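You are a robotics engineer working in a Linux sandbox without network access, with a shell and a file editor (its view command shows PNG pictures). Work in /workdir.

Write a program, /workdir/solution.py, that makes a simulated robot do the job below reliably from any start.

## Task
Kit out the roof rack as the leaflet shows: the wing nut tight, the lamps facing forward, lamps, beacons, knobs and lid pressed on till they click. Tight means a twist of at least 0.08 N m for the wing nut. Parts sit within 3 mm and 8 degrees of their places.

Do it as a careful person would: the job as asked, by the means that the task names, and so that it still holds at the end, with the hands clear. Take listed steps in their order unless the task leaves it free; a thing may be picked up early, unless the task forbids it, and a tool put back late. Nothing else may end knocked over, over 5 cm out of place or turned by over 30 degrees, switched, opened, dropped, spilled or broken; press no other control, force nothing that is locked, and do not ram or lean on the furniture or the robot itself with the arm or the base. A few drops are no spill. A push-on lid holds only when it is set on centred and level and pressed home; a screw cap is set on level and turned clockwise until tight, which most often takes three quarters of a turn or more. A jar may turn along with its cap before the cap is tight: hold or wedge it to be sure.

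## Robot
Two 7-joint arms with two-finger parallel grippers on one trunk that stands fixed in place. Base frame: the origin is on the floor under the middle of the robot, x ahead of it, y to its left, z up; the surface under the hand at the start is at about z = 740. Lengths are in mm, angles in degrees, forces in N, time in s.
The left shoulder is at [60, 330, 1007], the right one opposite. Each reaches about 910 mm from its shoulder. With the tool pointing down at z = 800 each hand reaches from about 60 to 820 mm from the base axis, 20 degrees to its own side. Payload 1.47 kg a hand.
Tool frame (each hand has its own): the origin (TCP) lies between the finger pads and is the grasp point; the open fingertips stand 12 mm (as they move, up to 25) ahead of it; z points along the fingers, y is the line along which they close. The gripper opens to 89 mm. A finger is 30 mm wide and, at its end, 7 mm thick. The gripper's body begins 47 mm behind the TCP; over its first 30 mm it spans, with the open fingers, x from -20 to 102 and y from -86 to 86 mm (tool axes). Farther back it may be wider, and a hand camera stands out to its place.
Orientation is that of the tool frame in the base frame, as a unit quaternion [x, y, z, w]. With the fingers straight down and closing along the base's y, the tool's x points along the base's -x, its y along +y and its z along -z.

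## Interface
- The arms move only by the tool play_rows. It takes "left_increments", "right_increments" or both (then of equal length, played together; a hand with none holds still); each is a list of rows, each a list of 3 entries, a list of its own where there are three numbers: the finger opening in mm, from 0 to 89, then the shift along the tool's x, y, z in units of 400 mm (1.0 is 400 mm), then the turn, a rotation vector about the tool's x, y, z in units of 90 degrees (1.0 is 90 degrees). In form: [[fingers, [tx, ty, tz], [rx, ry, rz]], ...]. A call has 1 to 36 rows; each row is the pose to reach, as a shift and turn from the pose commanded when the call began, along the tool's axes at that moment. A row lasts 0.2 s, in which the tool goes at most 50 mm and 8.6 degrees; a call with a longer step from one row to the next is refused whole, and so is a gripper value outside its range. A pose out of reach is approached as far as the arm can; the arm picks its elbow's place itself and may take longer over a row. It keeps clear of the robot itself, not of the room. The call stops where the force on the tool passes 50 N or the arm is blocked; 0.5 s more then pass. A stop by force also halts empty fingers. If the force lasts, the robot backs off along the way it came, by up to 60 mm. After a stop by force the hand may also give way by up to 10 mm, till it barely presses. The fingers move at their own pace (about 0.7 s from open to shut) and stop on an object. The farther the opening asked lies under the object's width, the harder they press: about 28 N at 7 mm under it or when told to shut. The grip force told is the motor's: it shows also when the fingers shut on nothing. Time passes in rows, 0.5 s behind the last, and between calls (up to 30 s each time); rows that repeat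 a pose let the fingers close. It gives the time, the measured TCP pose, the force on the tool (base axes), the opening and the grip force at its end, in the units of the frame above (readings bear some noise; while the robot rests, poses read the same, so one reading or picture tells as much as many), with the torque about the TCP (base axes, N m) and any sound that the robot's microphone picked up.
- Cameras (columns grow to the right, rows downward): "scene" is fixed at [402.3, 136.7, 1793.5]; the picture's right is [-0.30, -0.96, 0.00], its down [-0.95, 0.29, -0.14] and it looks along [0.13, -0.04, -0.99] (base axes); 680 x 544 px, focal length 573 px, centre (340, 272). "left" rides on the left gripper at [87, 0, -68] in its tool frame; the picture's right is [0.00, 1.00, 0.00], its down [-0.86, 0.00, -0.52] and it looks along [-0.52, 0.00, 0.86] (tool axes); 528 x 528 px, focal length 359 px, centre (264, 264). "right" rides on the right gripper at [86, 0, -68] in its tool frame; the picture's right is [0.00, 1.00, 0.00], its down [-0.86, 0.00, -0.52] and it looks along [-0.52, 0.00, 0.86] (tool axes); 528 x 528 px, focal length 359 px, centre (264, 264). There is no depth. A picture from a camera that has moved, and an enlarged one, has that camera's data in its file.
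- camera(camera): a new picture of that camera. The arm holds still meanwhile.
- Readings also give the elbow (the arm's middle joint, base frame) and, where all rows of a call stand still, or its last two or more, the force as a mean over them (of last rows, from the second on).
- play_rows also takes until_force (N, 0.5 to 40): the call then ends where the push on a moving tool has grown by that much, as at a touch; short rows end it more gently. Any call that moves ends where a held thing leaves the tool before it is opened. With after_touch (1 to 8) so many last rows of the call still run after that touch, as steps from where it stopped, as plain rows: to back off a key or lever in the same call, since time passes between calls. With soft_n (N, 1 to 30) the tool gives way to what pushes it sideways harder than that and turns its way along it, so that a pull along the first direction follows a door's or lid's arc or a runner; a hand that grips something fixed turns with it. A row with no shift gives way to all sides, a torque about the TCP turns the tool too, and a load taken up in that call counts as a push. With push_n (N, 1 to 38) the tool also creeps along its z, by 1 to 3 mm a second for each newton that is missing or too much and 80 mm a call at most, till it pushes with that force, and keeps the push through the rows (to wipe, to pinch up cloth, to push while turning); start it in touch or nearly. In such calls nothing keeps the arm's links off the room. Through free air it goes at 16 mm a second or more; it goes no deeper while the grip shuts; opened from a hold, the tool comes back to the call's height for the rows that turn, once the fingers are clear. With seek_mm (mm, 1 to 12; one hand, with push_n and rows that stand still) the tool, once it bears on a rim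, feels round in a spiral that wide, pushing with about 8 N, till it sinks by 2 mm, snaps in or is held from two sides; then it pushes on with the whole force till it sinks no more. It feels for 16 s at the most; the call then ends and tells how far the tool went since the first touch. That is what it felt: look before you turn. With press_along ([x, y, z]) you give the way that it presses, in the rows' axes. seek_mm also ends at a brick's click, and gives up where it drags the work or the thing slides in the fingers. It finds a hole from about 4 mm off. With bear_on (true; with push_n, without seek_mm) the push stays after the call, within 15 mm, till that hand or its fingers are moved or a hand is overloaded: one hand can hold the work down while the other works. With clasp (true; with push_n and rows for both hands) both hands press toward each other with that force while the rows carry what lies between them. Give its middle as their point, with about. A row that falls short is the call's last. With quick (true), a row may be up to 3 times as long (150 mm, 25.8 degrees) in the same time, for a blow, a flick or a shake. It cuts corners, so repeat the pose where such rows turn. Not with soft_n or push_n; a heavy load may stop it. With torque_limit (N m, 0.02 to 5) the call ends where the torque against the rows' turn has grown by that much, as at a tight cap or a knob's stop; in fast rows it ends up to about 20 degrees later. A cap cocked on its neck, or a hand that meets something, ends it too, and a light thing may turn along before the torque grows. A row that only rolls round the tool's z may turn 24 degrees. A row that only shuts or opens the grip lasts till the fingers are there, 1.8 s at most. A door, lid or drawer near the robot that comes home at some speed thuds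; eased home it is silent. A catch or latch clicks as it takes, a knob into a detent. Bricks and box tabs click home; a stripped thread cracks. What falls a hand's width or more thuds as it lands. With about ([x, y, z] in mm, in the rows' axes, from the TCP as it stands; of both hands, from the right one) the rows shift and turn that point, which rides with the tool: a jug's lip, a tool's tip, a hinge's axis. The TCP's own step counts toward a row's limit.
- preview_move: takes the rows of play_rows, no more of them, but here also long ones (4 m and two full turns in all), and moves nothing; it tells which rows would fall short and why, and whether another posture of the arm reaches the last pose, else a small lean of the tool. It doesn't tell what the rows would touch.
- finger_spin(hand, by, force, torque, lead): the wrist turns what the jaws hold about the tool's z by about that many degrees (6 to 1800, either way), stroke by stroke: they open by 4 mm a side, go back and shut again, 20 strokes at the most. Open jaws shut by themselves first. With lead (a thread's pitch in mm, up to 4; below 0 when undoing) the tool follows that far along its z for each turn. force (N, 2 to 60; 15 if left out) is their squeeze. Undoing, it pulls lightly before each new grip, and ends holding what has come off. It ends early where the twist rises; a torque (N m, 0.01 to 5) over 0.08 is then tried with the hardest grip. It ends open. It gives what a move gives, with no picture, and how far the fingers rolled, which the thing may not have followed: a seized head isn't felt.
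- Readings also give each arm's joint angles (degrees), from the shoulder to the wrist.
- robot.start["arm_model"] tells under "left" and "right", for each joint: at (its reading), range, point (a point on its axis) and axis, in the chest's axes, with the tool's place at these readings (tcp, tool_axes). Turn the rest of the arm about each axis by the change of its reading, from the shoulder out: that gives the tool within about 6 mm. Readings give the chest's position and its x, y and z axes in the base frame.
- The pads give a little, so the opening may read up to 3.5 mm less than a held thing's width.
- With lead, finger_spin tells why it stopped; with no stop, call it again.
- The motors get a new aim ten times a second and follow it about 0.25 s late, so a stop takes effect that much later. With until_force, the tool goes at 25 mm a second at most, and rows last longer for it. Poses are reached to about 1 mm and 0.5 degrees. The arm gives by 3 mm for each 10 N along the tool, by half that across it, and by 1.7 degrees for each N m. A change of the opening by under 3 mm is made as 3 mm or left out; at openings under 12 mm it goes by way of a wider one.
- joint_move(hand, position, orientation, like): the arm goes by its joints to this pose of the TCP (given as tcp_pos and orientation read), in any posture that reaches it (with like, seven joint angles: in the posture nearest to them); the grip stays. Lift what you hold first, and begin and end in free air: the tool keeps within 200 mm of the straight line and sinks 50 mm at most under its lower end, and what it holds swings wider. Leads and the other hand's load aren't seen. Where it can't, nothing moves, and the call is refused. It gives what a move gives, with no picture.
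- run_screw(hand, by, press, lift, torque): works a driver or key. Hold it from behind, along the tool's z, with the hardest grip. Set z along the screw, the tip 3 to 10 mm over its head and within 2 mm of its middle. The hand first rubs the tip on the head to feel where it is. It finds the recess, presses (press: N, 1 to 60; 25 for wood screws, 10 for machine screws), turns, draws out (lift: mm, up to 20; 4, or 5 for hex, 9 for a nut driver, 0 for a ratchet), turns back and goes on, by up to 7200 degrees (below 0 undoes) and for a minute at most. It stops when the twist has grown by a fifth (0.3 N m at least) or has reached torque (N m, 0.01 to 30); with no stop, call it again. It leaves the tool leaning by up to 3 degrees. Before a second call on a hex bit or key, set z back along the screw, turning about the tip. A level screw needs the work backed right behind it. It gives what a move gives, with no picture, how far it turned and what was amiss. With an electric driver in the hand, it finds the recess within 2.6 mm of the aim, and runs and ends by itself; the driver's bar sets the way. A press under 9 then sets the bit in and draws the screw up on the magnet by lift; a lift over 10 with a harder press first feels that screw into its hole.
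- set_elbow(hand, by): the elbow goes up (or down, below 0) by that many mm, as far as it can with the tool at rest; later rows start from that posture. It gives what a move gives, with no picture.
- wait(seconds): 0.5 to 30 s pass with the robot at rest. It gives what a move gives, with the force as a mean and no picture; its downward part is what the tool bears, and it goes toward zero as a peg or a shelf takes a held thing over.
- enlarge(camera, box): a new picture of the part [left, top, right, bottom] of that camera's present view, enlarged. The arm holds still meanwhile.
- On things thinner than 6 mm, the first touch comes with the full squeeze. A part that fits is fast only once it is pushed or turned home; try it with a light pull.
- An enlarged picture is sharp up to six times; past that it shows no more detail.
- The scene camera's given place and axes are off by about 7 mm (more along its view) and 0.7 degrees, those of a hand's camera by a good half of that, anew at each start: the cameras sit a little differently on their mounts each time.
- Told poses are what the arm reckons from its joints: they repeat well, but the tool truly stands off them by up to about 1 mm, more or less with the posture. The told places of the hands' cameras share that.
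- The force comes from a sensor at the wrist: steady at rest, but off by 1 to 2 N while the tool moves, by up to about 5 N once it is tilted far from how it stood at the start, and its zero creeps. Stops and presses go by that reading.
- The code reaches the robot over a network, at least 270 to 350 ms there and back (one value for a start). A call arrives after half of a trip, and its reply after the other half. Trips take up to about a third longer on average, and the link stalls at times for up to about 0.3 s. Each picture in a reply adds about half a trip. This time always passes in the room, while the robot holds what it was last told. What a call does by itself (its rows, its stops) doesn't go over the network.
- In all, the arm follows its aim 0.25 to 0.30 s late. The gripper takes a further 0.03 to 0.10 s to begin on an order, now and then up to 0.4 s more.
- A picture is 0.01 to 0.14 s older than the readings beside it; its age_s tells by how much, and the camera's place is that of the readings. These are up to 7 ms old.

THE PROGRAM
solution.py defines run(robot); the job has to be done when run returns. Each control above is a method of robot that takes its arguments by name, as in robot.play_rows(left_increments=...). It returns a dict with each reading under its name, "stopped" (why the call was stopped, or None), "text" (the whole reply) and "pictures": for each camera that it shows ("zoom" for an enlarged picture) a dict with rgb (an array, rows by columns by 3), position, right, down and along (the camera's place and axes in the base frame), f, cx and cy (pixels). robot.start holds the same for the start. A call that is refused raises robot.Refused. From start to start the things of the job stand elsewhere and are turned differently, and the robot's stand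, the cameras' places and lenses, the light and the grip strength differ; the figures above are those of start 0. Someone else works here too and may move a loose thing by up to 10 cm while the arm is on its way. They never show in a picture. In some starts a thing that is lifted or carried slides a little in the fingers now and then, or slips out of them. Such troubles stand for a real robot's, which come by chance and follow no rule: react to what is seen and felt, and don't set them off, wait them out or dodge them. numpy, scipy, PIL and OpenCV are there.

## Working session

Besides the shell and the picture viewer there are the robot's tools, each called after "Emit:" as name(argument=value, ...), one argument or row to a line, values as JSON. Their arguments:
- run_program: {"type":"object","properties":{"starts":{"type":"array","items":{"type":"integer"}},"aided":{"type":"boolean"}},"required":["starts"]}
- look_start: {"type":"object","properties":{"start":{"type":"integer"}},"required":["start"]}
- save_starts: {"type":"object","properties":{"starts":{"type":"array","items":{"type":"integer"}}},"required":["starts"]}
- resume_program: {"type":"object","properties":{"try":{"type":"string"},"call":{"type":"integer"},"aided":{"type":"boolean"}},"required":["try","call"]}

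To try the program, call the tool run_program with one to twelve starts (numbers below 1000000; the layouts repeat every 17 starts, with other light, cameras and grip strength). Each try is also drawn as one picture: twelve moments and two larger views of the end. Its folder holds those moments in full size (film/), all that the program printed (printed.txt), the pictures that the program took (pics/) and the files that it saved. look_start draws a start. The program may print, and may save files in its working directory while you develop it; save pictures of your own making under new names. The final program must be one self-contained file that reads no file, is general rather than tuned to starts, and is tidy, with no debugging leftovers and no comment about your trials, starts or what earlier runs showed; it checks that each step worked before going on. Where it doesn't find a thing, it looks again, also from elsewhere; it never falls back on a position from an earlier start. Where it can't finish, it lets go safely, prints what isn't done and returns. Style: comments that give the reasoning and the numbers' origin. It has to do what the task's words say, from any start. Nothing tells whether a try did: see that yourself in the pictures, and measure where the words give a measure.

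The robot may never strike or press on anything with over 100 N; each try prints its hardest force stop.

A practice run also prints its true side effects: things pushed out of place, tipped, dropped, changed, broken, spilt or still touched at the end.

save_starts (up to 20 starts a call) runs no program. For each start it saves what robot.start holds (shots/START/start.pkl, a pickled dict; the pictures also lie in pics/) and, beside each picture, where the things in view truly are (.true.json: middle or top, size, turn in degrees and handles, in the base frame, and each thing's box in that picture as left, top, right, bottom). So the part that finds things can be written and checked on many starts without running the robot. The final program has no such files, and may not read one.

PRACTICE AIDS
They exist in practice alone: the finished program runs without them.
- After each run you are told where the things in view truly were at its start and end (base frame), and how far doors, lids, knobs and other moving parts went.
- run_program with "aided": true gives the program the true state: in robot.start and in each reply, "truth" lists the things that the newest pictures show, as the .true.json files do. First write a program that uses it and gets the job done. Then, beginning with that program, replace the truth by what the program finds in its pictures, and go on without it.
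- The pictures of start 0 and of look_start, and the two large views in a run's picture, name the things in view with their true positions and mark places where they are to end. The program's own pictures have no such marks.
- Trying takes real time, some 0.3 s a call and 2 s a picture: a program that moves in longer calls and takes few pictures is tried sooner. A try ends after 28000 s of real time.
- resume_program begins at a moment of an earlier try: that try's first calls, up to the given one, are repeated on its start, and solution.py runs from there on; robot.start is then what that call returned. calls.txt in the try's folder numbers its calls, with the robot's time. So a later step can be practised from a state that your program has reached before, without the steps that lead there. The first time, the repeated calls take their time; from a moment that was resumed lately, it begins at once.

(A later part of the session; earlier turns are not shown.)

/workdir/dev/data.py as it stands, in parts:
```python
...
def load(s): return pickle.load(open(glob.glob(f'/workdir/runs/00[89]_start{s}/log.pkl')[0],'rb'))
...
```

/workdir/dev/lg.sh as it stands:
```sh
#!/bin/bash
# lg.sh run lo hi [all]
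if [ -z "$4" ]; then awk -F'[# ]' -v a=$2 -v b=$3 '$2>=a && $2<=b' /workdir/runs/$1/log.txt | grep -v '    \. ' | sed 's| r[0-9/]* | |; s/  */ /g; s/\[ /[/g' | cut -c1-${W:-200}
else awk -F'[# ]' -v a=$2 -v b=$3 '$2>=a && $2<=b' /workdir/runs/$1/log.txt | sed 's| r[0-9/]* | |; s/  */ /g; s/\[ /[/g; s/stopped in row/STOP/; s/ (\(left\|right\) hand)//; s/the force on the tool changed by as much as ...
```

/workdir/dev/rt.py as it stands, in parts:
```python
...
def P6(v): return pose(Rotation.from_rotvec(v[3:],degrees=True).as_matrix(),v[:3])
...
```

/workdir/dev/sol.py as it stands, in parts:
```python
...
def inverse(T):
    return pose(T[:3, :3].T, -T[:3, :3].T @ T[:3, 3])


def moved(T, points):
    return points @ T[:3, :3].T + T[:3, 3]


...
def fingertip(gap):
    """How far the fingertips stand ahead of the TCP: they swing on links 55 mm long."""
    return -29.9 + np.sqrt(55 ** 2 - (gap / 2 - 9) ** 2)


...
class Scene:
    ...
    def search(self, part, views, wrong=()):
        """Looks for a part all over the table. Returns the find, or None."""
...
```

```bash
cd /workdir; python dev/summ.py 031; W=140 dev/lg.sh 031_start123 400 412 a | cut -c1-140;  W=170 dev/lg.sh 031_start123 413 560 | grep -v "slid\|high\|glance"; grep -n "left the tool" runs/031_start123/log.txt | cut -c1-200
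```

```text
031_start123 pre:P 5kno: 6bea:<#424 cornered>m47m<#454 the beacon slipped out of the fingers>m<#475 the beacon slipped out of the fingers><#489 cornered><#489 free beacon (2>mM(5)(1)P
#400 t911 . r [755.5 -78.5 842.7] tilt [7.6 4.6] gap 0.0 18.7 F [0.3 -0.1 0.2] M [0.03, 0.03, -0.01] 
#401 t912 . r [755. -78.2 832. ] tilt [7.6 4.6] gap 0.0 18.8 F [0.2 -0.5 -0.2] M [0.09, 0.0, 0.0] 
#402 t914 . r [756.4 -79.6 826.8] tilt [7.7 4.7] gap 0.0 19.3 F [-0.3 -0.7 1.2] M [0.07, -0.03, -0.02] STOP 6: touch 
#403 t916 . r [756.9 -79.3 826. ] tilt [8.2 4.8] gap 0.0 18.9 F [-2.5 -1.5 11.8] M [-0.02, 0.07, -0.02] 
#404 t918 . r [756.9 -79.8 825.2] tilt [8.7 5.1] gap 0.0 19.4 F [-1.7 -0.9 17.7] M [0.02, 0.13, -0.03] 
#405 t920 . r [756.3 -79.7 824.5] tilt [8.9 4.9] gap 0.0 19.1 F [0.7 -0.5 22.1] M [0.08, -0.02, -0.02] 
#406 t922 . r [756.1 -79.8 824.3] tilt [9.6 5.1] gap 0.0 18.9 F [-0.2 -0.5 29.7] M [0.09, 0.03, -0.02] 
#407 t924 . r [754.4 -80.7 825.6] tilt [7.8 4.7] gap 0.0 19.0 F [1.7 0.1 4.3] M [0.1, -0.02, -0.01] heard: snap
#407 t924 pressed True 1 [-0.97 -1.92 -1.77] 9.0
#408 t926 . r [753.5 -79. 843.7] tilt [7.6 4.6] gap 0.0 19.5 F [0.4 -0.1 0.1] M [0.03, 0.04, -0.02] 
#408 t926 === STEP 5 knob
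#409 t929 . r [573.1 19.9 975.2] tilt [12.9 6.4] gap 88.3 0.0 F [0.8 -0.7 0. ] M [0.11, 0.09, 0.0] 
#411 t935 . r [627.9 -132.5 971.8] tilt [25.7 12.9] gap 88.3 0.1 F [0. -0.7 -0.4] M [0.13, -0.05, 0.02] 
#412 t935 rack again [-0.22 0.02 1.06 0.01 -0.08 -0.13] [0.76, 0.74, 0.73] 3419.67
#418 t948 look knob [415, 418] [752.84 -80.4 795.53] tilt 0.0 yaw -179 c0.98 e0.86 ('ladder knob', [-0.2, 0.6, -0.5], 0, -130.0)
#418 t948 home? knob [0.06 0.14 1.17 0. 0. 0.45]
#418 t948 === STEP 6 beacon
#424 t966 look beacon [421, 424] [850.46 19.71 746.95] tilt 92.0 yaw -97 c0.97 e0.89 ('beacon', [0.5, 0.7, -1.1], 93, -100.0)
#424 t966 home? beacon [70.81 -9.21 -34.97 89.92 -19.6 4.19]
#424 t966 cornered
#429 t982 look beacon [427, 429] [509.11 -153.66 755.81] tilt 92.3 yaw -108 c0.99 e0.88 ('beacon', [0.1, 0.3, -1.2], 93, -54.0)
#429 t982 home? beacon [-279.33 -183.49 -26.05 77.45 50.22 4.58]
#429 t982 move beacon right 46.68 15.5 False [505.55 -148.76 779.66 -159.5 81.11 3.17] [526.03 120.77 779.89 -0. -180. -0. ]
#432 t998 hover beacon [432] [509.25 -153.16 755.87] tilt 92.4 yaw -54 c0.99 e0.89 [0.13 0.5 0.06 0.08 0.07 -0.07] ('beacon', [0.2, 0.8, -1.1], 93, -54.0)
#438 t1012 held beacon [438] [518.7 120.97 782.65] tilt 90.1 yaw -102 c0.27 e0.82 [-0.05 -0.07 -0.29 0. -0.22 -0.03] ('beacon', [0.7, -0.0, -1.4], 91, -145.0)
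#440 t1018 set down [0.51 0.6 -0.45]
#447 t1029 look beacon [445, 447] [518.5 120.87 756.22] tilt 91.9 yaw -172 c0.97 e0.87 ('beacon', [0.5, -0.1, -0.8], 93, 180.0)
#447 t1029 home? beacon [-251.68 81.99 -25.71 -0.44 -91.9 -0.42]
#447 t1029 move beacon right 32.37 15.5 False [506.83 120.94 777.51 0.55 168.09 -0.06] [501.98 130.61 774.63 129.42 -34.68 92.32]
#449 t1038 hover beacon [449] [518.82 121.1 756.24] tilt 92.0 yaw -180 c0.46 e0.88 [0.32 0.23 0.02 0.01 -0.11 0.29] ('beacon', [0.8, 0.1, -0.8], 93, 180.0)
#454 t1052 TROUBLE the beacon slipped out of the fingers
#459 t1065 rack again [0.02 0.13 1. 0.02 -0.12 -0.01] [0.75, 0.71, 0.71] 3476.48
#468 t1084 look beacon [466, 468] [561.46 119.74 756.48] tilt 92.2 yaw -92 c0.95 e0.84 ('beacon', [0.5, -0.3, -0.5], 93, -53.0)
#468 t1084 home? beacon [-208.88 82.22 -25.39 18.38 -90.42 -5.43]
#468 t1084 move beacon right 32.17 15.5 False [549.79 118.07 777.7 -11.91 167.38 1.28] [501.98 130.61 774.63 129.42 -34.68 92.32]
#470 t1093 hover beacon [470] [561.66 119.96 756.47] tilt 92.3 yaw -172 c0.49 e0.88 [0.2 0.22 -0.01 0.01 -0.06 -0.17] ('beacon', [0.7, -0.0, -0.5], 93, -53.0)
#475 t1104 TROUBLE the beacon slipped out of the fingers
#480 t1115 rack again [-0.05 -0.27 0.81 -0.03 0.01 -0.01] [0.75, 0.75, 0.71] 3390.18
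#489 t1135 look beacon [487, 489] [566.95 69.41 756.31] tilt 91.6 yaw -132 c0.90 e0.83 ('beacon', [-0.0, 0.4, -0.7], 93, -110.0)
#489 t1135 home? beacon [-221.67 38.84 -25.68 66.71 62.79 -2.7 ]
#489 t1135 cornered
#489 t1135 free beacon (20.94, 24.0) None
#492 t1153 hover beacon [492] [850.62 19.53 746.97] tilt 92.1 yaw -97 c0.94 e0.86 [0.17 -0.17 0.02 0.1 -0.01 -0.02] ('beacon', [0.6, 0.5, -1.0], 93, -100.0)
#498 t1165 held beacon [498] [517.93 124.97 781.59] tilt 91.9 yaw -174 c0.79 e0.83 [-0.24 -0.02 -0.43 0.01 0.02 0.03] ('beacon', [-0.1, -0.0, -0.4], 95, 178.0)
#500 t1170 set down [0.54 1.15 0.2 ]
#507 t1181 look beacon [505, 507] [519.75 126.75 755.52] tilt 92.0 yaw -178 c1.00 e0.86 ('beacon', [-0.2, 0.8, -1.5], 93, 178.0)
#507 t1181 home? beacon [-250.44 87.8 -26.4 -1.11 -91.95 -1.07]
#507 t1181 move beacon right 33.55 15.5 False [502.19 127.13 773.69 149.57 -1.61 98.91] [519.03 109.89 780.08 -118.71 118.71 16.68]
#510 t1196 hover beacon [510] [520.55 126.77 755.57] tilt 92.0 yaw 179 c0.86 e0.89 [0.8 0.02 0.04 0. -0.01 -0.3 ] ('beacon', [0.5, 0.8, -1.4], 93, 178.0)
#516 t1208 held beacon [516] [518.92 125.9 786.77] tilt 9.0 yaw -90 c0.40 e0.85 [-0.27 -0. -0.5 0.01 -0.12 -0.01] ('beacon', [-0.1, 0.9, -0.2], 10, -90.0)
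#518 t1213 set down [-0.05 0.46 0.43]
#525 t1224 look beacon [523, 525] [519. 122.67 759.48] tilt 0.0 yaw -90 c0.85 e0.85 ('beacon', [-0.0, 0.7, -0.5], 0, -90.0)
#525 t1224 home? beacon [-262.2 83.98 -33.82 0. 0. 0.3 ]
#525 t1224 move beacon left 14.44 15.5 True [519.01 121.76 781.31 116.89 -115.98 20.61] [782.28 39.13 815.13 173.31 -22.59 30.56]
#528 t1237 hover beacon [528] [519.01 121.94 759.5 ] tilt 0.1 yaw 90 c1.00 e0.92 [0.01 -0.72 0.02 0.06 -0.01 -0.01] ('beacon', [0.0, -0.1, -0.5], 0, -90.0)
#534 t1250 held beacon [534] [782.48 39.47 813.55] tilt 0.6 yaw 165 c0.06 e0.77 [0.18 0. -0.37 0.11 0.14 0.04] ('beacon', [0.5, 0.5, -0.5], 1, -15.0)
#539 t1258 mounted beacon False
#549 t1278 pressed True 1 [-2.42 0.37 -1.61] 19.0
#554 t1288 rack again [-0.07 0.15 -0.28 -0.04 0.19 -0.03] [0.75, 0.75, 0.75] 3423.05
#559 t1298 look beacon [557, 559] [781.5 39.63 793.29] tilt 0.0 yaw 1 c0.99 e0.81 ('beacon', [0.5, 0.6, -0.7], 0, -15.0)
#559 t1298 home? beacon [0.12 0.18 -0.02 0. -0. 1.12]
64:#454 t1052 r196/24    . r [502.9 128.7 818.7] tilt [ 36.2 -27.5] gap 7.6 0.1 F [-0.2 -0.6  0. ] M [0.05, -0.06, 0.07] stopped in row 22 (right hand): the held thing left the tool 
84:#475 t1104 r252/32    . r [528.1 123.2 819.8] tilt [ 24.8 -21.2] gap 7.3 0.2 F [ 0.4 -0.6  0. ] M [0.08, 0.01, 0.0] stopped in row 15 (right hand): the held thing left the tool 
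```

```bash
cd /workdir && W=140 dev/lg.sh 031_start123 450 454 a | cut -c1-140; W=140 dev/lg.sh 031_start123 471 475 a | cut -c1-140; grep -h "move beacon.*False" runs/02[38]_*/log.txt | sed 's/  */ /g' | cut -d' ' -f1,6- | cut -c1-170; cd dev;  cat > /tmp/t4.py <<'E'
import sys; sys.path.insert(0,'/workdir/dev')
from rt import *
for run in ['031_start123']+[r.split('/')[-1] for r in sorted(glob.glob('/workdir/runs/02[38]_*'))]:
    for f in sorted(glob.glob(f'/workdir/runs/{run}/v/*_hover.pkl')):
        e=pickle.load(open(f,'rb')); c=int(f.split('/')[-1][:4])
        if KIT[e['part']] is BEACON and e['found'] and e['found'][0][2,2]<.5:
            L=[l for l in open(f'/workdir/runs/{run}/log.txt') if ' move beacon' in l and c-4<=int(l.split()[0][1:])<=c]
            if not L: continue
            v=[float(x) for x in re.findall(r'-?\d+\.\d*',L[-1].split('False')[-1])]; T=P6(v[:6]); H=inverse(T)@e['before']
            print(run,c,'foot',moved(H,0*Z)-fingertip(15.5)*Z,'top',moved(H,22*Z)-fingertip(15.5)*Z)
E
python /tmp/t4.py
```

```text
#450 t1041 . r [507. 121.4 802.3] tilt [12. -0.2] gap 22.7 0.0 F [-0.1 -0.3 -0.1] M [0.06, -0.04, 0.0] 
#451 t1043 . r [507.6 120.5 776.9] tilt [12. 0.1] gap 22.7 0.1 F [-0.4 -0.5 -0.2] M [0.07, -0.08, 0.0] 
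#452 t1044 . r [507.4 121.1 777.5] tilt [12. 0.1] gap 15.7 18.4 F [0.1 -0.4 0. ] M [0.08, -0.01, 0.0] 
#453 t1046 . r [507.4 121. 802.4] tilt [12. 0.1] gap 15.7 18.1 F [-0.2 -0.7 0. ] M [0.12, -0.04, 0.0] 
#454 t1052 . r [502.9 128.7 818.7] tilt [36.2 -27.5] gap 7.6 0.1 F [-0.2 -0.6 0. ] M [0.05, -0.06, 0.07] STOP 22: the held thing left the to
#454 t1052 TROUBLE the beacon slipped out of the fingers
#471 t1096 . r [549.7 119.3 802.9] tilt [12.5 1.6] gap 22.4 0.0 F [0.1 -0.2 0. ] M [0.04, 0.0, -0.01] 
#472 t1098 . r [549.9 118. 777.3] tilt [11.8 1.9] gap 22.4 0.0 F [-0.3 -0.1 0.2] M [0.04, -0.05, -0.02] 
#473 t1099 . r [549.9 117.9 777.4] tilt [11.8 1.9] gap 15.7 19.3 F [0.2 -0.1 0.5] M [0.03, 0.02, -0.02] 
#474 t1100 . r [549.7 118.2 802.7] tilt [11.9 1.5] gap 15.7 18.7 F [-0.2 0. -0.5] M [0.03, -0.04, -0.01] 
#475 t1104 . r [528.1 123.2 819.8] tilt [24.8 -21.2] gap 7.3 0.2 F [0.4 -0.6 0. ] M [0.08, 0.01, 0.0] STOP 15: the held thing left the tool 
#475 t1104 TROUBLE the beacon slipped out of the fingers
#321 left 25.79 15.5 False [ 416.89 134.01 779.02 -129.54 117.7 8.06] [593.82 149.09 777.65 85.85 -85.85 56.83]
#374 left 29.83 15.5 False [407.03 191.63 777.97 97.04 143.85 -6.5 ] [593.82 152.71 777.06 85.85 -85.85 56.83]
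#336 left 27.51 15.5 False [683.98 152.27 776.79 -26.49 165.78 2.84] [598.5 186.1 777.55 89.35 -89.35 53.68]
#387 left 34.66 15.5 False [479.47 90.87 776.98 174.44 29.51 -18.97] [598.5 187.98 774.02 89.35 -89.35 53.68]
#338 left 54.61 15.5 False [ 790.63 21.11 771.63 -171.78 -15.53 -42.1 ] [ 650.28 233.62 780.05 -76.37 -132.27 -20.46]
#355 left 30.81 15.5 False [643.78 246.4 777.59 83.87 147.06 -8.86] [640.72 250.17 778.27 115.35 -66.6 69.31]
#404 left 34.15 15.5 False [630.97 145.55 777.24 -18.4 172.09 1.12] [649.28 227.7 776.17 85.85 -85.85 56.83]
#370 left 27.03 15.5 False [714.73 130.17 777.01 149.01 93.5 -9.39] [ 486.1 -194.98 776.36 150.1 -0. 99.35]
#423 left 26.15 15.5 False [ 363.61 97.68 768.14 -114.78 131.66 6.92] [ 486.1 -194.98 776.36 150.1 -0. 99.35]
#388 left 26.25 15.5 False [459.56 -71.97 777.11 -46.88 166.26 3.08] [644.09 257.33 776.38 85.85 -85.85 56.83]
#437 left 31.63 15.5 False [446.5 259.38 777.5 -70.15 158.45 4.47] [644.09 257.33 776.38 85.85 -85.85 56.83]
#410 left 26.43 15.5 False [584.13 182.47 775.58 86.32 -90.11 53.03] [ 616.47 199.53 778.97 -176.99 -0. 32.8 ]
#461 left 43.94 22.0 False [ 449.6 299.64 769.39 -136.13 -115.07 2.28] [ 598.76 190.53 778.69 127.28 -127.28 -0. ]
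#481 right 27.15 15.5 False [ 582.79 199.57 776.16 -154.53 -0.44 -91.98] [ 499.61 -157.99 778.97 115.82 115.82 -21.47]
#441 left 46.67 15.5 False [ 505.51 -148.78 779.72 -159.5 81.11 3.16] [ 519.03 127.77 779.89 127.28 -127.28 0. ]
#458 right 34.37 15.5 False [ 519.19 109.64 778.04 -123.96 122.82 8.17] [502.74 130.18 776.83 133.12 -35.67 88.11]
#530 right 32.1 15.5 False [507.2 120.16 777.05 -2.29 168.23 0.24] [501.98 130.61 774.63 129.42 -34.68 92.32]
#324 left 41.22 22.0 False [ 491.49 196.71 770.07 -133.05 -118.58 2.44] [ 598.97 94.36 778.9 127.28 -127.28 -0. ]
#342 right 25.88 15.5 False [588.18 98.81 778.85 -1.32 173. 0.08] [ 568.03 -291.89 777.37 -58.33 -101.04 -38.61]
#392 left 28.66 15.5 False [ 394.98 -186.09 777.98 -25.21 166.53 2.58] [ 584.06 90.75 778.88 -137.58 -36.86 -82.66]
031_start123 432 foot [-4.   0.  -1.5] top [18.   0.  -1.5]
031_start123 449 foot [-17.86   0.     0.06] top [ 3.8   0.   -3.76]
031_start123 470 foot [-17.86  -0.     0.06] top [ 3.8  -0.   -3.76]
031_start123 510 foot [-5.19  0.    8.16] top [-14.49   0.   -11.78]
023_start120 324 foot [-17.97  -0.    -0.72] top [ 3.95 -0.   -2.64]
023_start120 377 foot [-17.96   0.    -2.21] top [ 3.95  0.   -4.13]
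023_start121 339 foot [-17.87   0.     0.07] top [ 3.8   0.   -3.75]
023_start121 389 foot [-13.86  -0.     0.07] top [ 7.8  -0.   -3.75]
023_start124 340 foot [-19.8   0.   -9. ] top [-0.74  0.    2.  ]
023_start124 357 foot [-17.85  -0.     0.07] top [ 3.81 -0.   -3.76]
023_start124 406 foot [-17.97  -0.01  -2.21] top [ 3.95 -0.01 -4.13]
023_start125 373 foot [-17.97  -0.    -2.21] top [ 3.95 -0.   -4.13]
023_start125 426 foot [-17.96  -0.    -2.22] top [ 3.95 -0.   -4.14]
028_start119 390 foot [-17.96   0.    -2.22] top [ 3.95  0.   -4.14]
028_start119 440 foot [-17.96   0.    -2.22] top [ 3.95 -0.   -4.14]
028_start122 413 foot [-4.5   0.    7.79] top [-15.5    0.   -11.26]
028_start122 484 foot [-4.5 -0.   7.8] top [-15.5    0.   -11.26]
028_start123 443 foot [-3.99  0.   -1.5 ] top [18.01  0.   -1.5 ]
028_start123 461 foot [-17.97  -0.    -0.71] top [ 3.95 -0.   -2.63]
028_start123 533 foot [-17.86   0.     0.07] top [ 3.8   0.   -3.75]
028_start126 327 foot [ -5.   -11.    -3.03] top [-5.01 11.   -3.03]
028_start126 346 foot [-17.97  -0.    -0.71] top [ 3.95 -0.   -2.63]
028_start126 395 foot [-17.87   0.     0.07] top [ 3.8   0.   -3.76]
```

```bash
cd /workdir && python - <<'E'
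import glob,re,numpy as np
for r in sorted(glob.glob('runs/02[38]_*'))+['runs/031_start123']:
    n=0;o=[]
    for l in open(r+'/log.txt'):
        m=re.search(r' held (.*?) \[.*e\d\.\d\d \[(.*?)\]',l)
        if m:
            d=np.array(m[2].split(),float); n+=1
            if np.linalg.norm(d[:3])>1.6 or np.linalg.norm(d[3:])>5: o.append((l.split()[0],m[1],d.round(1).tolist()))
    print(r,n,o)
E
cat src/e_finder.py | sed -n 150,216p
```

```text
runs/023_start120 27 [('#434', 'cooler', [0.2, 0.1, 1.8, -0.8, 0.3, 0.3])]
runs/023_start121 29 [('#471', 'lid', [0.4, -0.1, 2.1, -0.1, 3.0, 0.0]), ('#544', 'gas bottle', [-1.6, 0.1, -0.4, 0.1, -1.3, 0.0])]
runs/023_start124 34 []
runs/023_start125 31 [('#783', 'lamp', [0.1, -0.2, -3.7, -0.4, -3.4, 0.1])]
runs/028_start119 31 []
runs/028_start122 32 [('#558', 'lid', [-0.3, 0.0, 0.9, 0.1, 8.9, -0.1])]
runs/028_start123 30 [('#65', 'wheel', [-1.8, 0.0, 0.7, 0.4, 1.0, -0.1]), ('#661', 'cooler', [0.1, -0.0, 4.4, 0.0, -0.0, -0.1])]
runs/028_start126 31 [('#401', 'beacon', [2.0, -0.1, 0.6, -0.0, -1.2, -0.2]), ('#452', 'cooler', [0.3, -0.1, 4.1, 0.6, 1.7, -0.3])]
runs/031_start123 4 []
        # Evidence weighs poses against each other: edges found count for one, edges missed against it.
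        evidence = found.sum() - 0.4 * sought.sum() + colour * seen * 6 * self.kind.shape.radius
        edges = found.sum() / max(sought.sum(), 1)
        return Find(T, colour * min(1, seen / 0.6) * min(1, edges / 0.6), edges, evidence)

    def settle(self, found):
        """A part that lies near a way of resting is tried lying just so, and on the ground if that
        is within 2.5 mm. Within 6 degrees of it, that pose wins even with slightly fewer edges."""
        up, shape = found.pose[2, :3], self.kind.shape
        rest = self.kind.rest_near(up)
        if angle_between(rest, up) < 18:
            level = about(moved(found.pose, shape.middle), swing(found.pose[:3, :3] @ rest, Z)) @ found.pose
            corners = moved(level, shape.corners)
            sunk = np.max(self.scene.ground.at(corners) - corners[:, 2])
            grounded = abs(sunk) < 2.5
            level = self.refine(raised(level, sunk * grounded), [1.5, 1.5, 0.3 if grounded else 1, 0.01, 0.01, 3], (2, 1, 0.6))
            if level.edges > found.edges - 0.05 * (angle_between(rest, up) < 6):
                return level
        return found

    def follow(self, T):
        """Corrects a pose that is known to a millimetre or two."""
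        return self.settle(self.refine(T, [2, 2, 1.5, 4, 4, 6], (2.5, 1.2, 0.7))) if self.windows else None

    def best(self, expected=None):
        if not self.windows:
            return None
        finds = [self.follow(T) for T in self.outline_matches() + ([] if expected is None else [expected])]
        found = max(finds, key=lambda found: found.evidence, default=None)
        if found and self.kind in CANS:
            # A can has much the same edges either way round; its cap tells which it is.
            as_found, reversed_ = (sum(w.paleness(found.pose @ turn(Z, yaw)) for w in self.windows) for yaw in (0, 180))
            if reversed_ > as_found:
                return self.follow(found.pose @ turn(Z, 180))
        return found

    def confirm(self, T):
        """Corrects a pose by one more picture, which cannot tell the height. None if the part has gone."""
        if self.windows:
            found = self.refine(T, [1.5, 1.5, 0.2, 0.3, 0.3, 1.5], (2, 1, 0.6), loose=0.01)
            if credit(found) > POSSIBLE:
                return found
        return None

    def in_hand(self, tool, held, was_down):
        """Corrects the pose of a held part, which can slide and turn only along the pads. One picture
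        shows a slide only across its line of sight, so a part is taken to slide downward: as the
        hand stands now, or as it stood when it took the part (was_down, in the tool's frame)."""
        def tried(way, slide, twist, spread):
            way = unit(way * [1, 0, 1])
            T = tool @ shift(slide * way) @ about(moved(held, self.kind.shape.middle), turn(Y, twist)) @ held
            axes = tool[:3, :3] @ np.array([np.cross(Y, way), Y, way]).T
            return self.refine(T, [0.7, 0.3, spread, 0.5, 2 * spread, 0.5], (2.2, 1, 0.6), axes, loose=0.01)

        def merit(find):
            # The hand's own shade hides colours, so a poor colour does not count against a pose.
            return find.edges + 0.25 * max(find.colour, 0)

        down = -tool[2, :3]
        found = tried(down, 0, 0, 1)
        if found.edges < 0.8:
            ways = [down] + [was_down] * int(angle_between(down, was_down) > 20)
            slid = max((tried(way, slide, 0, 2.5) for way in ways for slide in (-6, -3, 3, 6, 9, 12, 15, 19)), key=merit)
            note('  slid?', found[1:3], slid[1:3])  # DEV
            if merit(slid) > merit(found) + 0.1:
                found = slid
        return found
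```

```bash
cd /workdir; ls; ls dev src runs | head -120; wc -l src/*.py; cat build.sh; cat dev/driver_full.py
```

```text
build.sh
dev
pics
runs
shots
solution.py
src
start0
view
dev:
__pycache__
cal.pkl
cal.py
cand.py
canflip.py
case.py
col.pkl
col.py
data.py
det.py
dims.py
driver_full.py
ed.py
final.py
fingerfit.py
fitdev.py
gl.py
he.py
hooks.py
jd.py
kin.py
lg.sh
lib0.py
lint.py
m.py
med-11.npy
med-21.npy
med-30.npy
med0.npy
mont.py
mosaic.py
om.py
ortho.py
partfit.py
pf2.py
pinch.py
plan.py
rack.json
rackfit.py
rackposes.pkl
rf.py
rt.py
rt2.py
rv.py
shove.py
sol.py
st.py
st2.py
steps.py
summ.py
t.py
t2.py
t3.py
verify.py
why.py
win.py

runs:
002_start0
003_start0
004_start0
005_start0
005_start17
006_start0
007_start0
007_start17
008_start102
008_start103
008_start104
008_start105
008_start106
008_start107
008_start108
008_start109
008_start110
009_start111
009_start112
009_start113
009_start114
009_start115
009_start116
009_start117
009_start118
010_start0
011_start0
012_start0
012_start1
012_start2
012_start4
013_start0
014_start0
015_start0
016_start0
017_start0
017_start1
017_start2
017_start4
018_start0
019_start0
019_start1
019_start2
019_start3
020_start0
021_start0
022_start11
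022_start12
022_start3
022_start4
023_start120
023_start121
023_start124
023_start125
024_start125
025_start125
026_start125
027_start125
028_start119
028_start122
028_start123
   195 src/a_geometry.py
   201 src/b_models.py
   175 src/c_vision.py
   286 src/d_scene.py
   216 src/e_finder.py
   320 src/f_arm.py
   227 src/g_planner.py
   225 src/h_eyes.py
   413 src/i_job.py
  2258 total
#!/bin/bash
cd /workdir; cat src/*.py > dev/sol.py; grep -v '# DEV$' dev/sol.py > dev/final.py
exec(open('/workdir/dev/sol.py').read()); exec(open('/workdir/dev/hooks.py').read())
run=full
```

```bash
cd /workdir; cat src/a_geometry.py src/b_models.py
```

```text
import collections
import contextlib
import functools
import itertools
import re

import cv2
import numpy as np
from scipy import ndimage
from scipy.spatial import ConvexHull, QhullError
from scipy.spatial.transform import Rotation, Slerp

# ---------------------------------------------------------------------------------------------
# Poses: 4 x 4 matrices, lengths in mm, angles in degrees unless said otherwise.
# ---------------------------------------------------------------------------------------------

X, Y, Z = np.eye(3)


def unit(v):
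    return v / np.linalg.norm(v, axis=-1, keepdims=True)


def pose(R=np.eye(3), p=(0, 0, 0)):
    T = np.eye(4)
    T[:3, :3], T[:3, 3] = R, p
    return T


def poses(R, p):
    T = np.tile(np.eye(4), (len(p), 1, 1))
    T[:, :3, :3], T[:, :3, 3] = R, p
    return T


def shift(x, y=None, z=None):
    return pose(p=x if y is None else (x, y, z))


def turn(axis, degrees):
    return pose(Rotation.from_rotvec(unit(np.asarray(axis, float)) * degrees, degrees=True).as_matrix())


def nudge(step):
    """The pose of a small step: a shift in mm, then a rotation vector in degrees."""
    return pose(Rotation.from_rotvec(step[3:], degrees=True).as_matrix(), step[:3])


def inverse(T):
    return pose(T[:3, :3].T, -T[:3, :3].T @ T[:3, 3])


def moved(T, points):
    return points @ T[:3, :3].T + T[:3, 3]


def rotation_vector(T):
    return Rotation.from_matrix(T[..., :3, :3]).as_rotvec(degrees=True)


def angle_between(a, b):
    return np.degrees(np.arccos(np.clip(np.sum(unit(a) * unit(b), -1), -1, 1)))


def swing(a, b):
    """The shortest turn that takes direction a to direction b."""
    axis = np.cross(a, b)
    if np.linalg.norm(axis) < 1e-9:
        axis = np.cross(a, X if abs(unit(a)[0]) < 0.9 else Y)
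    return turn(axis, angle_between(a, b))


def yaw_of(T):
    return np.degrees(np.arctan2(T[1, 0] - T[0, 1], T[0, 0] + T[1, 1]))


def level_pose(T, height=None):
    """The pose without its tilt, at its own height or at that one."""
    return shift(*T[:2, 3], T[2, 3] if height is None else height) @ turn(Z, yaw_of(T))


def raised(T, height):
    return shift(0, 0, height) @ T


def about(point, T):
    return shift(point) @ T @ shift(-np.asarray(point))


# ---------------------------------------------------------------------------------------------
# Shapes: unions of convex pieces, each given by its corners.
# ---------------------------------------------------------------------------------------------

def box(xs, ys, zs):
    return np.array(list(itertools.product(xs, ys, zs)), float)


def circle(radius, z, at=(0, 0), n=32):
    a = np.arange(n) * 2 * np.pi / n
    return np.stack([at[0] + radius * np.cos(a), at[1] + radius * np.sin(a), np.full(n, z)], 1)


def lathe(profile, at=(0, 0), n=32):
    """A round piece from its (radius, height) profile."""
    return np.vstack([circle(r, z, at, n) for r, z in profile])


def rounded(length, width, radius, z, at=(0, 0)):
    """The outline of a rectangle with round corners."""
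    a = np.radians([q * 90 + s for q in range(4) for s in (0, 22.5, 45, 67.5, 90)])
    sx, sy = np.repeat([1, -1, -1, 1], 5), np.repeat([1, 1, -1, -1], 5)
    return np.stack([at[0] + sx * (length / 2 - radius) + radius * np.cos(a),
                     at[1] + sy * (width / 2 - radius) + radius * np.sin(a), np.full(20, z)], 1)


def hull_planes(pieces):
    """The bounding planes of each piece, as rows of an outward normal and an offset."""
    equations = [ConvexHull(piece).equations for piece in pieces]
    return [e[np.unique(e.round(4), axis=0, return_index=True)[1]] for e in equations]


def hidden(planes, points, eye, margin):
    """Which points the pieces with these planes, grown by the margin, hide from the eye."""
    result = np.zeros(len(points), bool)
    for e in planes:
        here, there = points @ e[:, :3].T + (e[:, 3] - margin), e[:, :3] @ eye + (e[:, 3] - margin)
        near = np.nonzero(~(here[:, there > 0] > 0).any(1))[0]
        here = here[near]
        cross = here / np.where(here == there, 1e-9, here - there)
        result[near] |= np.where(here > 0, cross, 0).max(1) < np.where(there > 0, cross, 1).min(1)
    return result


class Shape:
    """Convex pieces, plus closed level outlines on their faces (holes, hollows, colour borders).

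    All edges are cut into samples. A sample shows in a picture where one of its two faces
    looks toward the camera and the other away, or where both show and meet at a sharp angle.
    """

    def __init__(self, pieces, outlines=(), spacing=1.5):
        self.pieces = pieces
        self.corners = np.vstack(pieces)
        self.planes = hull_planes(pieces)
        self.starts = np.cumsum([0] + [len(piece) for piece in pieces])
        self.centres = np.array([piece.mean(0) for piece in pieces])
        ends, faces, first = [], [], 0
        for piece in pieces:
            hull = ConvexHull(piece)
            normals = hull.equations[:, :3]
            for f, k in zip(*np.nonzero(hull.neighbors > np.arange(len(normals))[:, None])):
                g = hull.neighbors[f, k]
                if normals[f] @ normals[g] < 0.9999:
                    ends.append(np.delete(hull.simplices[f], k) + first)
                    faces.append([normals[f], normals[g]])
            first += len(piece)
        solid = len(ends)
        for line, normal in outlines:
            for k in range(len(line)):
                ends.append([first + k, first + (k + 1) % len(line)])
                faces.append([normal, normal])
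            first += len(line)
        nodes = np.vstack([self.corners] + [line for line, _ in outlines])
        ends, faces = np.array(ends), np.array(faces, float)
        span = nodes[ends[:, 1]] - nodes[ends[:, 0]]
        length = np.linalg.norm(span, axis=1)
        count = np.ceil(length / spacing).astype(int)
        edge = np.repeat(np.arange(len(ends)), count)
        share = np.concatenate([(np.arange(n) + 0.5) / n for n in count])
        points = nodes[ends[edge, 0]] + share[:, None] * span[edge]
        sharp = (np.sum(faces[:, 0] * faces[:, 1], 1) < np.cos(np.radians(28))) | (np.arange(len(ends)) >= solid)
        # An edge that lies inside another piece, or flush with it, does not show.
        keep = (self.depth(points + 0.05 * unit(faces[edge].sum(1))) > 0) | (edge >= solid)
        edge = edge[keep]
        self.points, self.faces, self.sharp = points[keep], faces[edge], sharp[edge]
        self.along, self.weight = unit(span[edge]), (length / count / spacing)[edge]
        self.ends, self.share = ends[edge], share[keep]  # DEV
        self.middle = (self.corners.min(0) + self.corners.max(0)) / 2
        self.radius = np.linalg.norm(self.corners - self.middle, axis=1).max()

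    def drop(self, unwanted):
        """Leaves out the samples of edges that the real thing does not have."""
        for name in 'points', 'faces', 'sharp', 'along', 'weight':
            setattr(self, name, getattr(self, name)[~unwanted])

    def depth(self, points):
        """Roughly how far the points lie outside the shape; below zero inside."""
        return np.min([(points @ e[:, :3].T + e[:, 3]).max(1) for e in self.planes], 0)

    def showing(self, eye):
        """The samples that show from the eye."""
        facing = np.einsum('nij,nj->ni', self.faces, unit(eye - self.points))
        rim = facing[:, 0] * facing[:, 1] < 0
        index = np.nonzero(rim | (self.sharp & (facing.min(1) > 0.15)))[0]
        return index[~hidden(self.planes, self.points[index], eye, -0.08)]


# ---------------------------------------------------------------------------------------------
# The hand, in the tool frame. Sizes are measured from pictures of it.
# ---------------------------------------------------------------------------------------------

def fingertip(gap):
    """How far the fingertips stand ahead of the TCP: they swing on links 55 mm long."""
    return -29.9 + np.sqrt(55 ** 2 - (gap / 2 - 9) ** 2)


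def finger_poses(gap):
    return [shift(0, side * gap / 2, fingertip(gap)) @ turn(Z, 90 - 90 * side) for side in (1, -1)]


def slab(width, top, tip, radius, ys):
    return np.vstack([rounded(width, tip - top, radius, y, (0, (top + tip) / 2))[:, [0, 2, 1]] for y in ys])


# Pad, plate and rib of one finger, from the middle of the pad's lower edge.
FINGER = Shape([slab(29.2, -38, -1.3, 2.7, (0.1, 2.1)), slab(31.8, -42, 0, 4, (2.1, 7)),
                slab(15.6, -45, -8.8, 4.6, (7, 14))], spacing=1)
FINGER.drop(FINGER.points[:, 2] < -30)

# The hand camera as the robot tells it: picture's right, down and along, and its place.
MOUNT = shift(86.5, 0, -68) @ turn(Y, -31.16) @ turn(Z, 90)


def jaw_pieces(gap):
    """Both fingers and the links that carry them, as plain blocks."""
    half, tip = gap / 2, fingertip(gap)
    pivots = [(20, -76), (35, -91), (half + 11, tip - 46), (half + 26, tip - 61)]
    links = np.array([(x, y + 8 * np.cos(a), z + 8 * np.sin(a)) for x in (-19, 19) for y, z in pivots
                      for a in np.arange(8) * np.pi / 4])
    jaw = [box((-15, 15), (half, half + 7), (tip - 42, tip)),
           box((-8, 8), (half + 7, half + 14), (tip - 45, tip - 8)), links]
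    return jaw + [piece * [1, -1, 1] for piece in jaw]


# The gripper's body and flange, the box on its back, the camera and its bracket.
BODY_PIECES = [np.vstack([box((-22, 22), (-52, 52), [-47]), box((-38, 38), (-53, 53), (-150, -185))]),
               box((-57, -30), (-18, 18), (-119, -82)),
               moved(shift(92, 0, -83) @ turn(Y, -31), box((-14, 14), (-14, 14), (-14, 14))),
               box((30, 100), (-14, 14), (-125, -90))]


# ---------------------------------------------------------------------------------------------
# The rack and what stands fixed round it, measured from pictures. The rack's frame lies in the
# middle of its deck: x from the lamp bar to the beacon posts, y to the left of that.
# ---------------------------------------------------------------------------------------------

TABLE, BOARD, BAR = -30, -21, 13


def pin(at, radius, foot, top):
    return lathe([(radius, foot), (radius, top - 0.7), (radius - 0.7, top)], at, 16)


def frame(at, length, width, height):
    """Four walls, 2.9 mm thick, round a hollow."""
    (x, y), a, b = at, length / 2, width / 2
    return ([box((x - a - 2.9, x + a + 2.9), (y + s * b, y + s * (b + 2.9)), (0, height)) for s in (1, -1)]
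            + [box((x + s * a, x + s * (a + 2.9)), (y - b, y + b), (0, height)) for s in (1, -1)])


def rail(start, end):
    section = moved(swing(Z, np.subtract(end, start)), circle(2.2, 0, n=16))
    return np.vstack([section + start, section + end])


STUD, COOLER_FRAME, BIG_RING, SMALL_RING = (58, 27), (-32, 42), (-32, -18), (-32, -58)
LADDER_PINS, POSTS = [(17, -52), (89, -52)], [(118, 68), (118, -68)]
CAN_FRAMES, LAMP_PINS = [(-86, y) for y in (50, 0, -50)], [(-128, y) for y in (57, 19, -19, -57)]

RACK = Shape([pin(STUD, 2.9, 0, 41), box((-134.8, -121.3), (-81.7, 81.7), (0, BAR)),
              lathe([(17.5, 0), (17.5, 9)], BIG_RING), lathe([(10.9, 0), (10.9, 9)], SMALL_RING),
              rail((-120, 82, 11.3), (124, 82, 11.3)), rail((-120, -82, 11.3), (124, -82, 11.3)),
              rail((129.2, -72, 11.3), (129.2, 72, 11.3))]
             + [box((x - 5.9, x + 5.9), (y - 11.9, y + 11.9), (0, 7)) for x, y in LADDER_PINS]
             + [pin(at, 2.45, 7, 27) for at in LADDER_PINS]
             + [lathe([(6.8, 0), (6.8, 13)], at) for at in POSTS] + [pin(at, 2.3, 13, 19.3) for at in POSTS]
             + [pin(at, 2.45, BAR, 20) for at in LAMP_PINS]
             + frame(COOLER_FRAME, 37.1, 55.2, 6.2)
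             + [wall for at in CAN_FRAMES for wall in frame(at, 18.15, 36.25, 7)],
             [(circle(15, 9, BIG_RING), Z), (circle(8.4, 9, SMALL_RING), Z)], spacing=2.5)

# The deck, the ladders' two trestles and the five spare pins in the board.
DECK = box((-135, 133), (-85, 85), (BOARD, 0))
FIXTURES = ([box((x - 3.4, x + 3.4), (187, 303), (BOARD, BOARD + 10)) for x in (-45.3, -89)]
            + [pin(at, 2.5, BOARD, BOARD + 9) for at in
               [(-122, -130), (-122, -182), (-122, -232), (-122, -283), (120, 150)]])
BOARD_X, BOARD_Y, TABLE_FRONT, TABLE_SIDE = (-171.5, 157.5), (-304.5, 304.5), -211, 333

# The things on the next tables are not looked at, so the hands keep out of these blocks.
NEXT_DOOR = [box(xs, (side * 415, side * 630), (TABLE, TABLE + height))
             for side in (1, -1) for xs, height in (((-200, 400), 45), ((150, 400), 320))]

# The leaflet on its foot, from the middle of its lower edge. It leans back by 25 to 33 degrees
# and is 420 mm wide; this block holds all of that.
LEAFLET = np.array([(x, y, z) for y in (-222, 222) for x, z in ((-3, 0), (140, 315), (200, 315), (200, 0))], float)


# ---------------------------------------------------------------------------------------------
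# The loose parts, measured from pictures. Each stands on z = 0 as it will on the rack.
# ---------------------------------------------------------------------------------------------

# A hold: the direction that the fingers close along, the part's width there, the patch that the
# pads bear on (ranges of x, y and z, midway between them), and whether it is firm enough for mounting.
Hold = collections.namedtuple('Hold', 'closing width xs ys zs firm', defaults=[True])
NIL = (0, 0)


class Kind:
    """A kind of part.

    pieces: (colour, corners), the colour that marks the part first; 'pale' is for small grey or
    white pieces, which show poorly in the shade. fold: in how many turns about its z it looks
    the same, 0 for any. rests: which of its directions can point up when it lies still.
    rock: by how many degrees it may lean when it is let go and still fall on its foot, about
    half its tipping angle. rolls: whether it can lie on any side."""

    def __init__(self, name, pieces, fold, rests, holds, rock=0, rolls=False, outlines=()):
        self.name, self.fold, self.rests, self.holds, self.rock, self.rolls = name, fold, rests, holds, rock, rolls
        self.colours = [colour for colour, _ in pieces]
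        self.shape = Shape([corners for _, corners in pieces], outlines, spacing=1.0)
        self.height = self.shape.corners[:, 2].max()

    def rest_near(self, up):
        rests = self.rests + [rest * [-1, -1, 1] for rest in self.rests if self.fold == 2]
        return min(rests + [unit(up * [1, 1, 0] + 1e-6 * X)] * self.rolls, key=lambda rest: angle_between(rest, up))


def block(length, width, foot, top, radius, steps):
    """A block with all its edges rounded, in so many steps."""
    a = np.linspace(0, np.pi / 2, steps + 1)
    return np.vstack([rounded(length - 2 * inset, width - 2 * inset, max(2.6 - inset, 0.2), z)
                      for inset, rise in radius * (1 - np.stack([np.cos(a), np.sin(a)], 1)) for z in (foot + rise, top - rise)])


def jerry_can(colour):
    handles = np.array([(x, y, z) for x, z in ((-16, 40), (-13.6, 46.7), (3.1, 46.7), (5.3, 40)) for y in (-6, 6)])
    can = Kind(colour + ' can', [(colour, block(35, 17, 0, 40.2, 2.4, 2)), (colour, handles),
                                 ('pale', lathe([(4.1, 40.2), (4.1, 45.7)], (11.4, 0), 16))],
               1, [Z, Y, -Y, X, -X],
               [Hold(Y, 17, (-14, 14), NIL, (3, 37)), Hold(X, 35, NIL, (-6, 6), (3, 37)),
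                Hold(Z, 46.7, (-12, 2), (-5, 5), (23.4, 23.4), False)], rock=8)
    # The three thin handles have no outline that a block could match.
    can.shape.drop((can.shape.points[:, 2] > 40.1) & (can.shape.points[:, 0] < 6))
    return can


def lamp_head(profile):
    return moved(shift(0, 0, 21) @ turn(Y, 90), lathe(profile))


WING = np.array([(x, y, z) for x, z in ((5.8, 2.3), (14.9, 6.9), (15.9, 15.7), (9.2, 15.7), (5.1, 8.5))
                 for y in (-2, 2)])

WHEEL = Kind('wheel', [('black', lathe([(43, 0), (43, 30)], n=48)), ('pale', lathe([(24.6, 29), (24.6, 30.2)], n=48))],
             0, [Z], [Hold(Y, 84, NIL, NIL, (2, 29))], outlines=[(circle(r, 30.3), Z) for r in (7.2, 3.3)])
NUT = Kind('wing nut', [('yellow', lathe([(7, 0), (7, 8.3)])), ('yellow', WING), ('yellow', WING * [-1, 1, 1])],
           2, [Z, Y, -Z, np.array([0, 0.853, -0.521])],
           [Hold(Y, 14, NIL, NIL, (1, 8.2)), Hold(X, 31.8, NIL, (-2, 2), (7.5, 15.7), False),
            Hold(Z, 15.7, (-13, 13), (-2, 2), (7.9, 7.9), False)], rock=22,
           outlines=[(circle(4.1, 0), -Z), (circle(3.3, 8.3), Z)])
LADDER = Kind('sand ladder', [('orange', box((-52, 52), (-14.8, 14.8), (0, 6)))],
              2, [Z], [Hold(Y, 30, (-12, 12), NIL, (0.5, 6))], outlines=[(circle(3.3, 6, (x, 0), 16), Z) for x in (-36, 36)])
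KNOB = Kind('knob', [('black', lathe([(6.8, 0), (7, 0.7), (7, 11.3), (6.2, 12.1)]))],
            0, [Z, -Z, X], [Hold(Y, 14, NIL, NIL, (0.5, 11.3)), Hold(Z, 12.1, (-5, 5), (-5, 5), (6, 6), False)],
            rock=25, rolls=True, outlines=[(circle(3.6, 0), -Z)])
BEACON = Kind('beacon', [('orange', lathe([(7.5, 9), (7.5, 17), (6, 21), (2.5, 22)])), ('black', lathe([(8, 0), (8, 9)]))],
              0, [Z, X], [Hold(Y, 15.5, NIL, NIL, (1, 17)), Hold(Z, 22, (-2, 2), (-2, 2), (11, 11), False)],
              rock=18, rolls=True)
COOLER = Kind('cooler', [('teal', np.vstack([rounded(54, 36, 4, z) for z in (1, 26)]))],
              2, [Z, -Z, X, Y], [Hold(Y, 36, (-22, 22), NIL, (3, 26)), Hold(X, 54, NIL, (-13, 13), (3, 26))], rock=15,
              outlines=[(rounded(47.8, 29.8, 0.3, 26), Z)])
LID = Kind('lid', [('white', block(54.9, 37.1, 4, 11.3, 1.3, 4)), ('white', box((-23.5, 23.5), (-14.5, 14.5), (0, 4)))],
           2, [Z, -Z], [Hold(Y, 37, (-22, 22), NIL, (5, 10.5)), Hold(X, 55, NIL, (-13, 13), (5, 10.5))])
EXTINGUISHER = Kind('extinguisher', [('red', lathe([(7.6, 25.3), (7.6, 31.5), (2.7, 38)])),
                                     ('red', lathe([(7.6, 0.5), (7.6, 14.3)])),
                                     ('pale', lathe([(7.6, 14.3), (7.6, 25.3)])),
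                                     ('pale', lathe([(2.6, 38), (2.6, 42.8)], n=16)),
                                     ('black', box((-3, 7), (-1.5, 1.5), (42.8, 45.2)))],
                    1, [Z, X, -X, Y, -Y],
                    [Hold(turn(Z, yaw)[:3, 0], 15, NIL, NIL, (2, 31)) for yaw in range(0, 180, 15)], rock=7, rolls=True)
BOTTLE = Kind('gas bottle', [('yellow', lathe([(14, 0.5), (14, 30.7), (11, 37.5), (7, 40)])),
                             ('yellow', lathe([(8, 40), (8, 47)]))],
              0, [Z, X], [Hold(Y, 27.5, NIL, NIL, (2, 30)), Hold(Z, 46.5, (-6, 6), (-6, 6), (23.7, 23.7), False)],
              rock=14, rolls=True, outlines=[(circle(5.4, 47), Z)])
CANS = [jerry_can(colour) for colour in ('red', 'green', 'blue')]
# The lamp's lens looks along its -x.
LAMP = Kind('lamp', [('black', lamp_head([(11, -6), (10, 4), (5, 8)])), ('black', lathe([(6, 0), (6, 10.1)])),
                     ('pale', lamp_head([(9.9, -6), (9.9, -6.5), (9.4, -7), (0.5, -8)]))],
            1, [X, Z, -X, Y, -Y],
            [Hold(X, 16, NIL, (-4, 4), (17, 25)), Hold(Y, 21.5, (-6, 4), NIL, (21, 21), False),
             Hold(Z, 32, (-6, 4), NIL, (16, 16), False)], rock=6, outlines=[(circle(3.5, 0), -Z)])
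LAMP.shape.drop(LAMP.shape.points[:, 0] < -7.05)

# What the kit holds, the big and plainly coloured things first: that is the order of searching.
KIT = ([WHEEL, COOLER, LID, LADDER, LADDER] + CANS
       + [BOTTLE, EXTINGUISHER, BEACON, BEACON, NUT] + [LAMP] * 4 + [KNOB] * 2)
```

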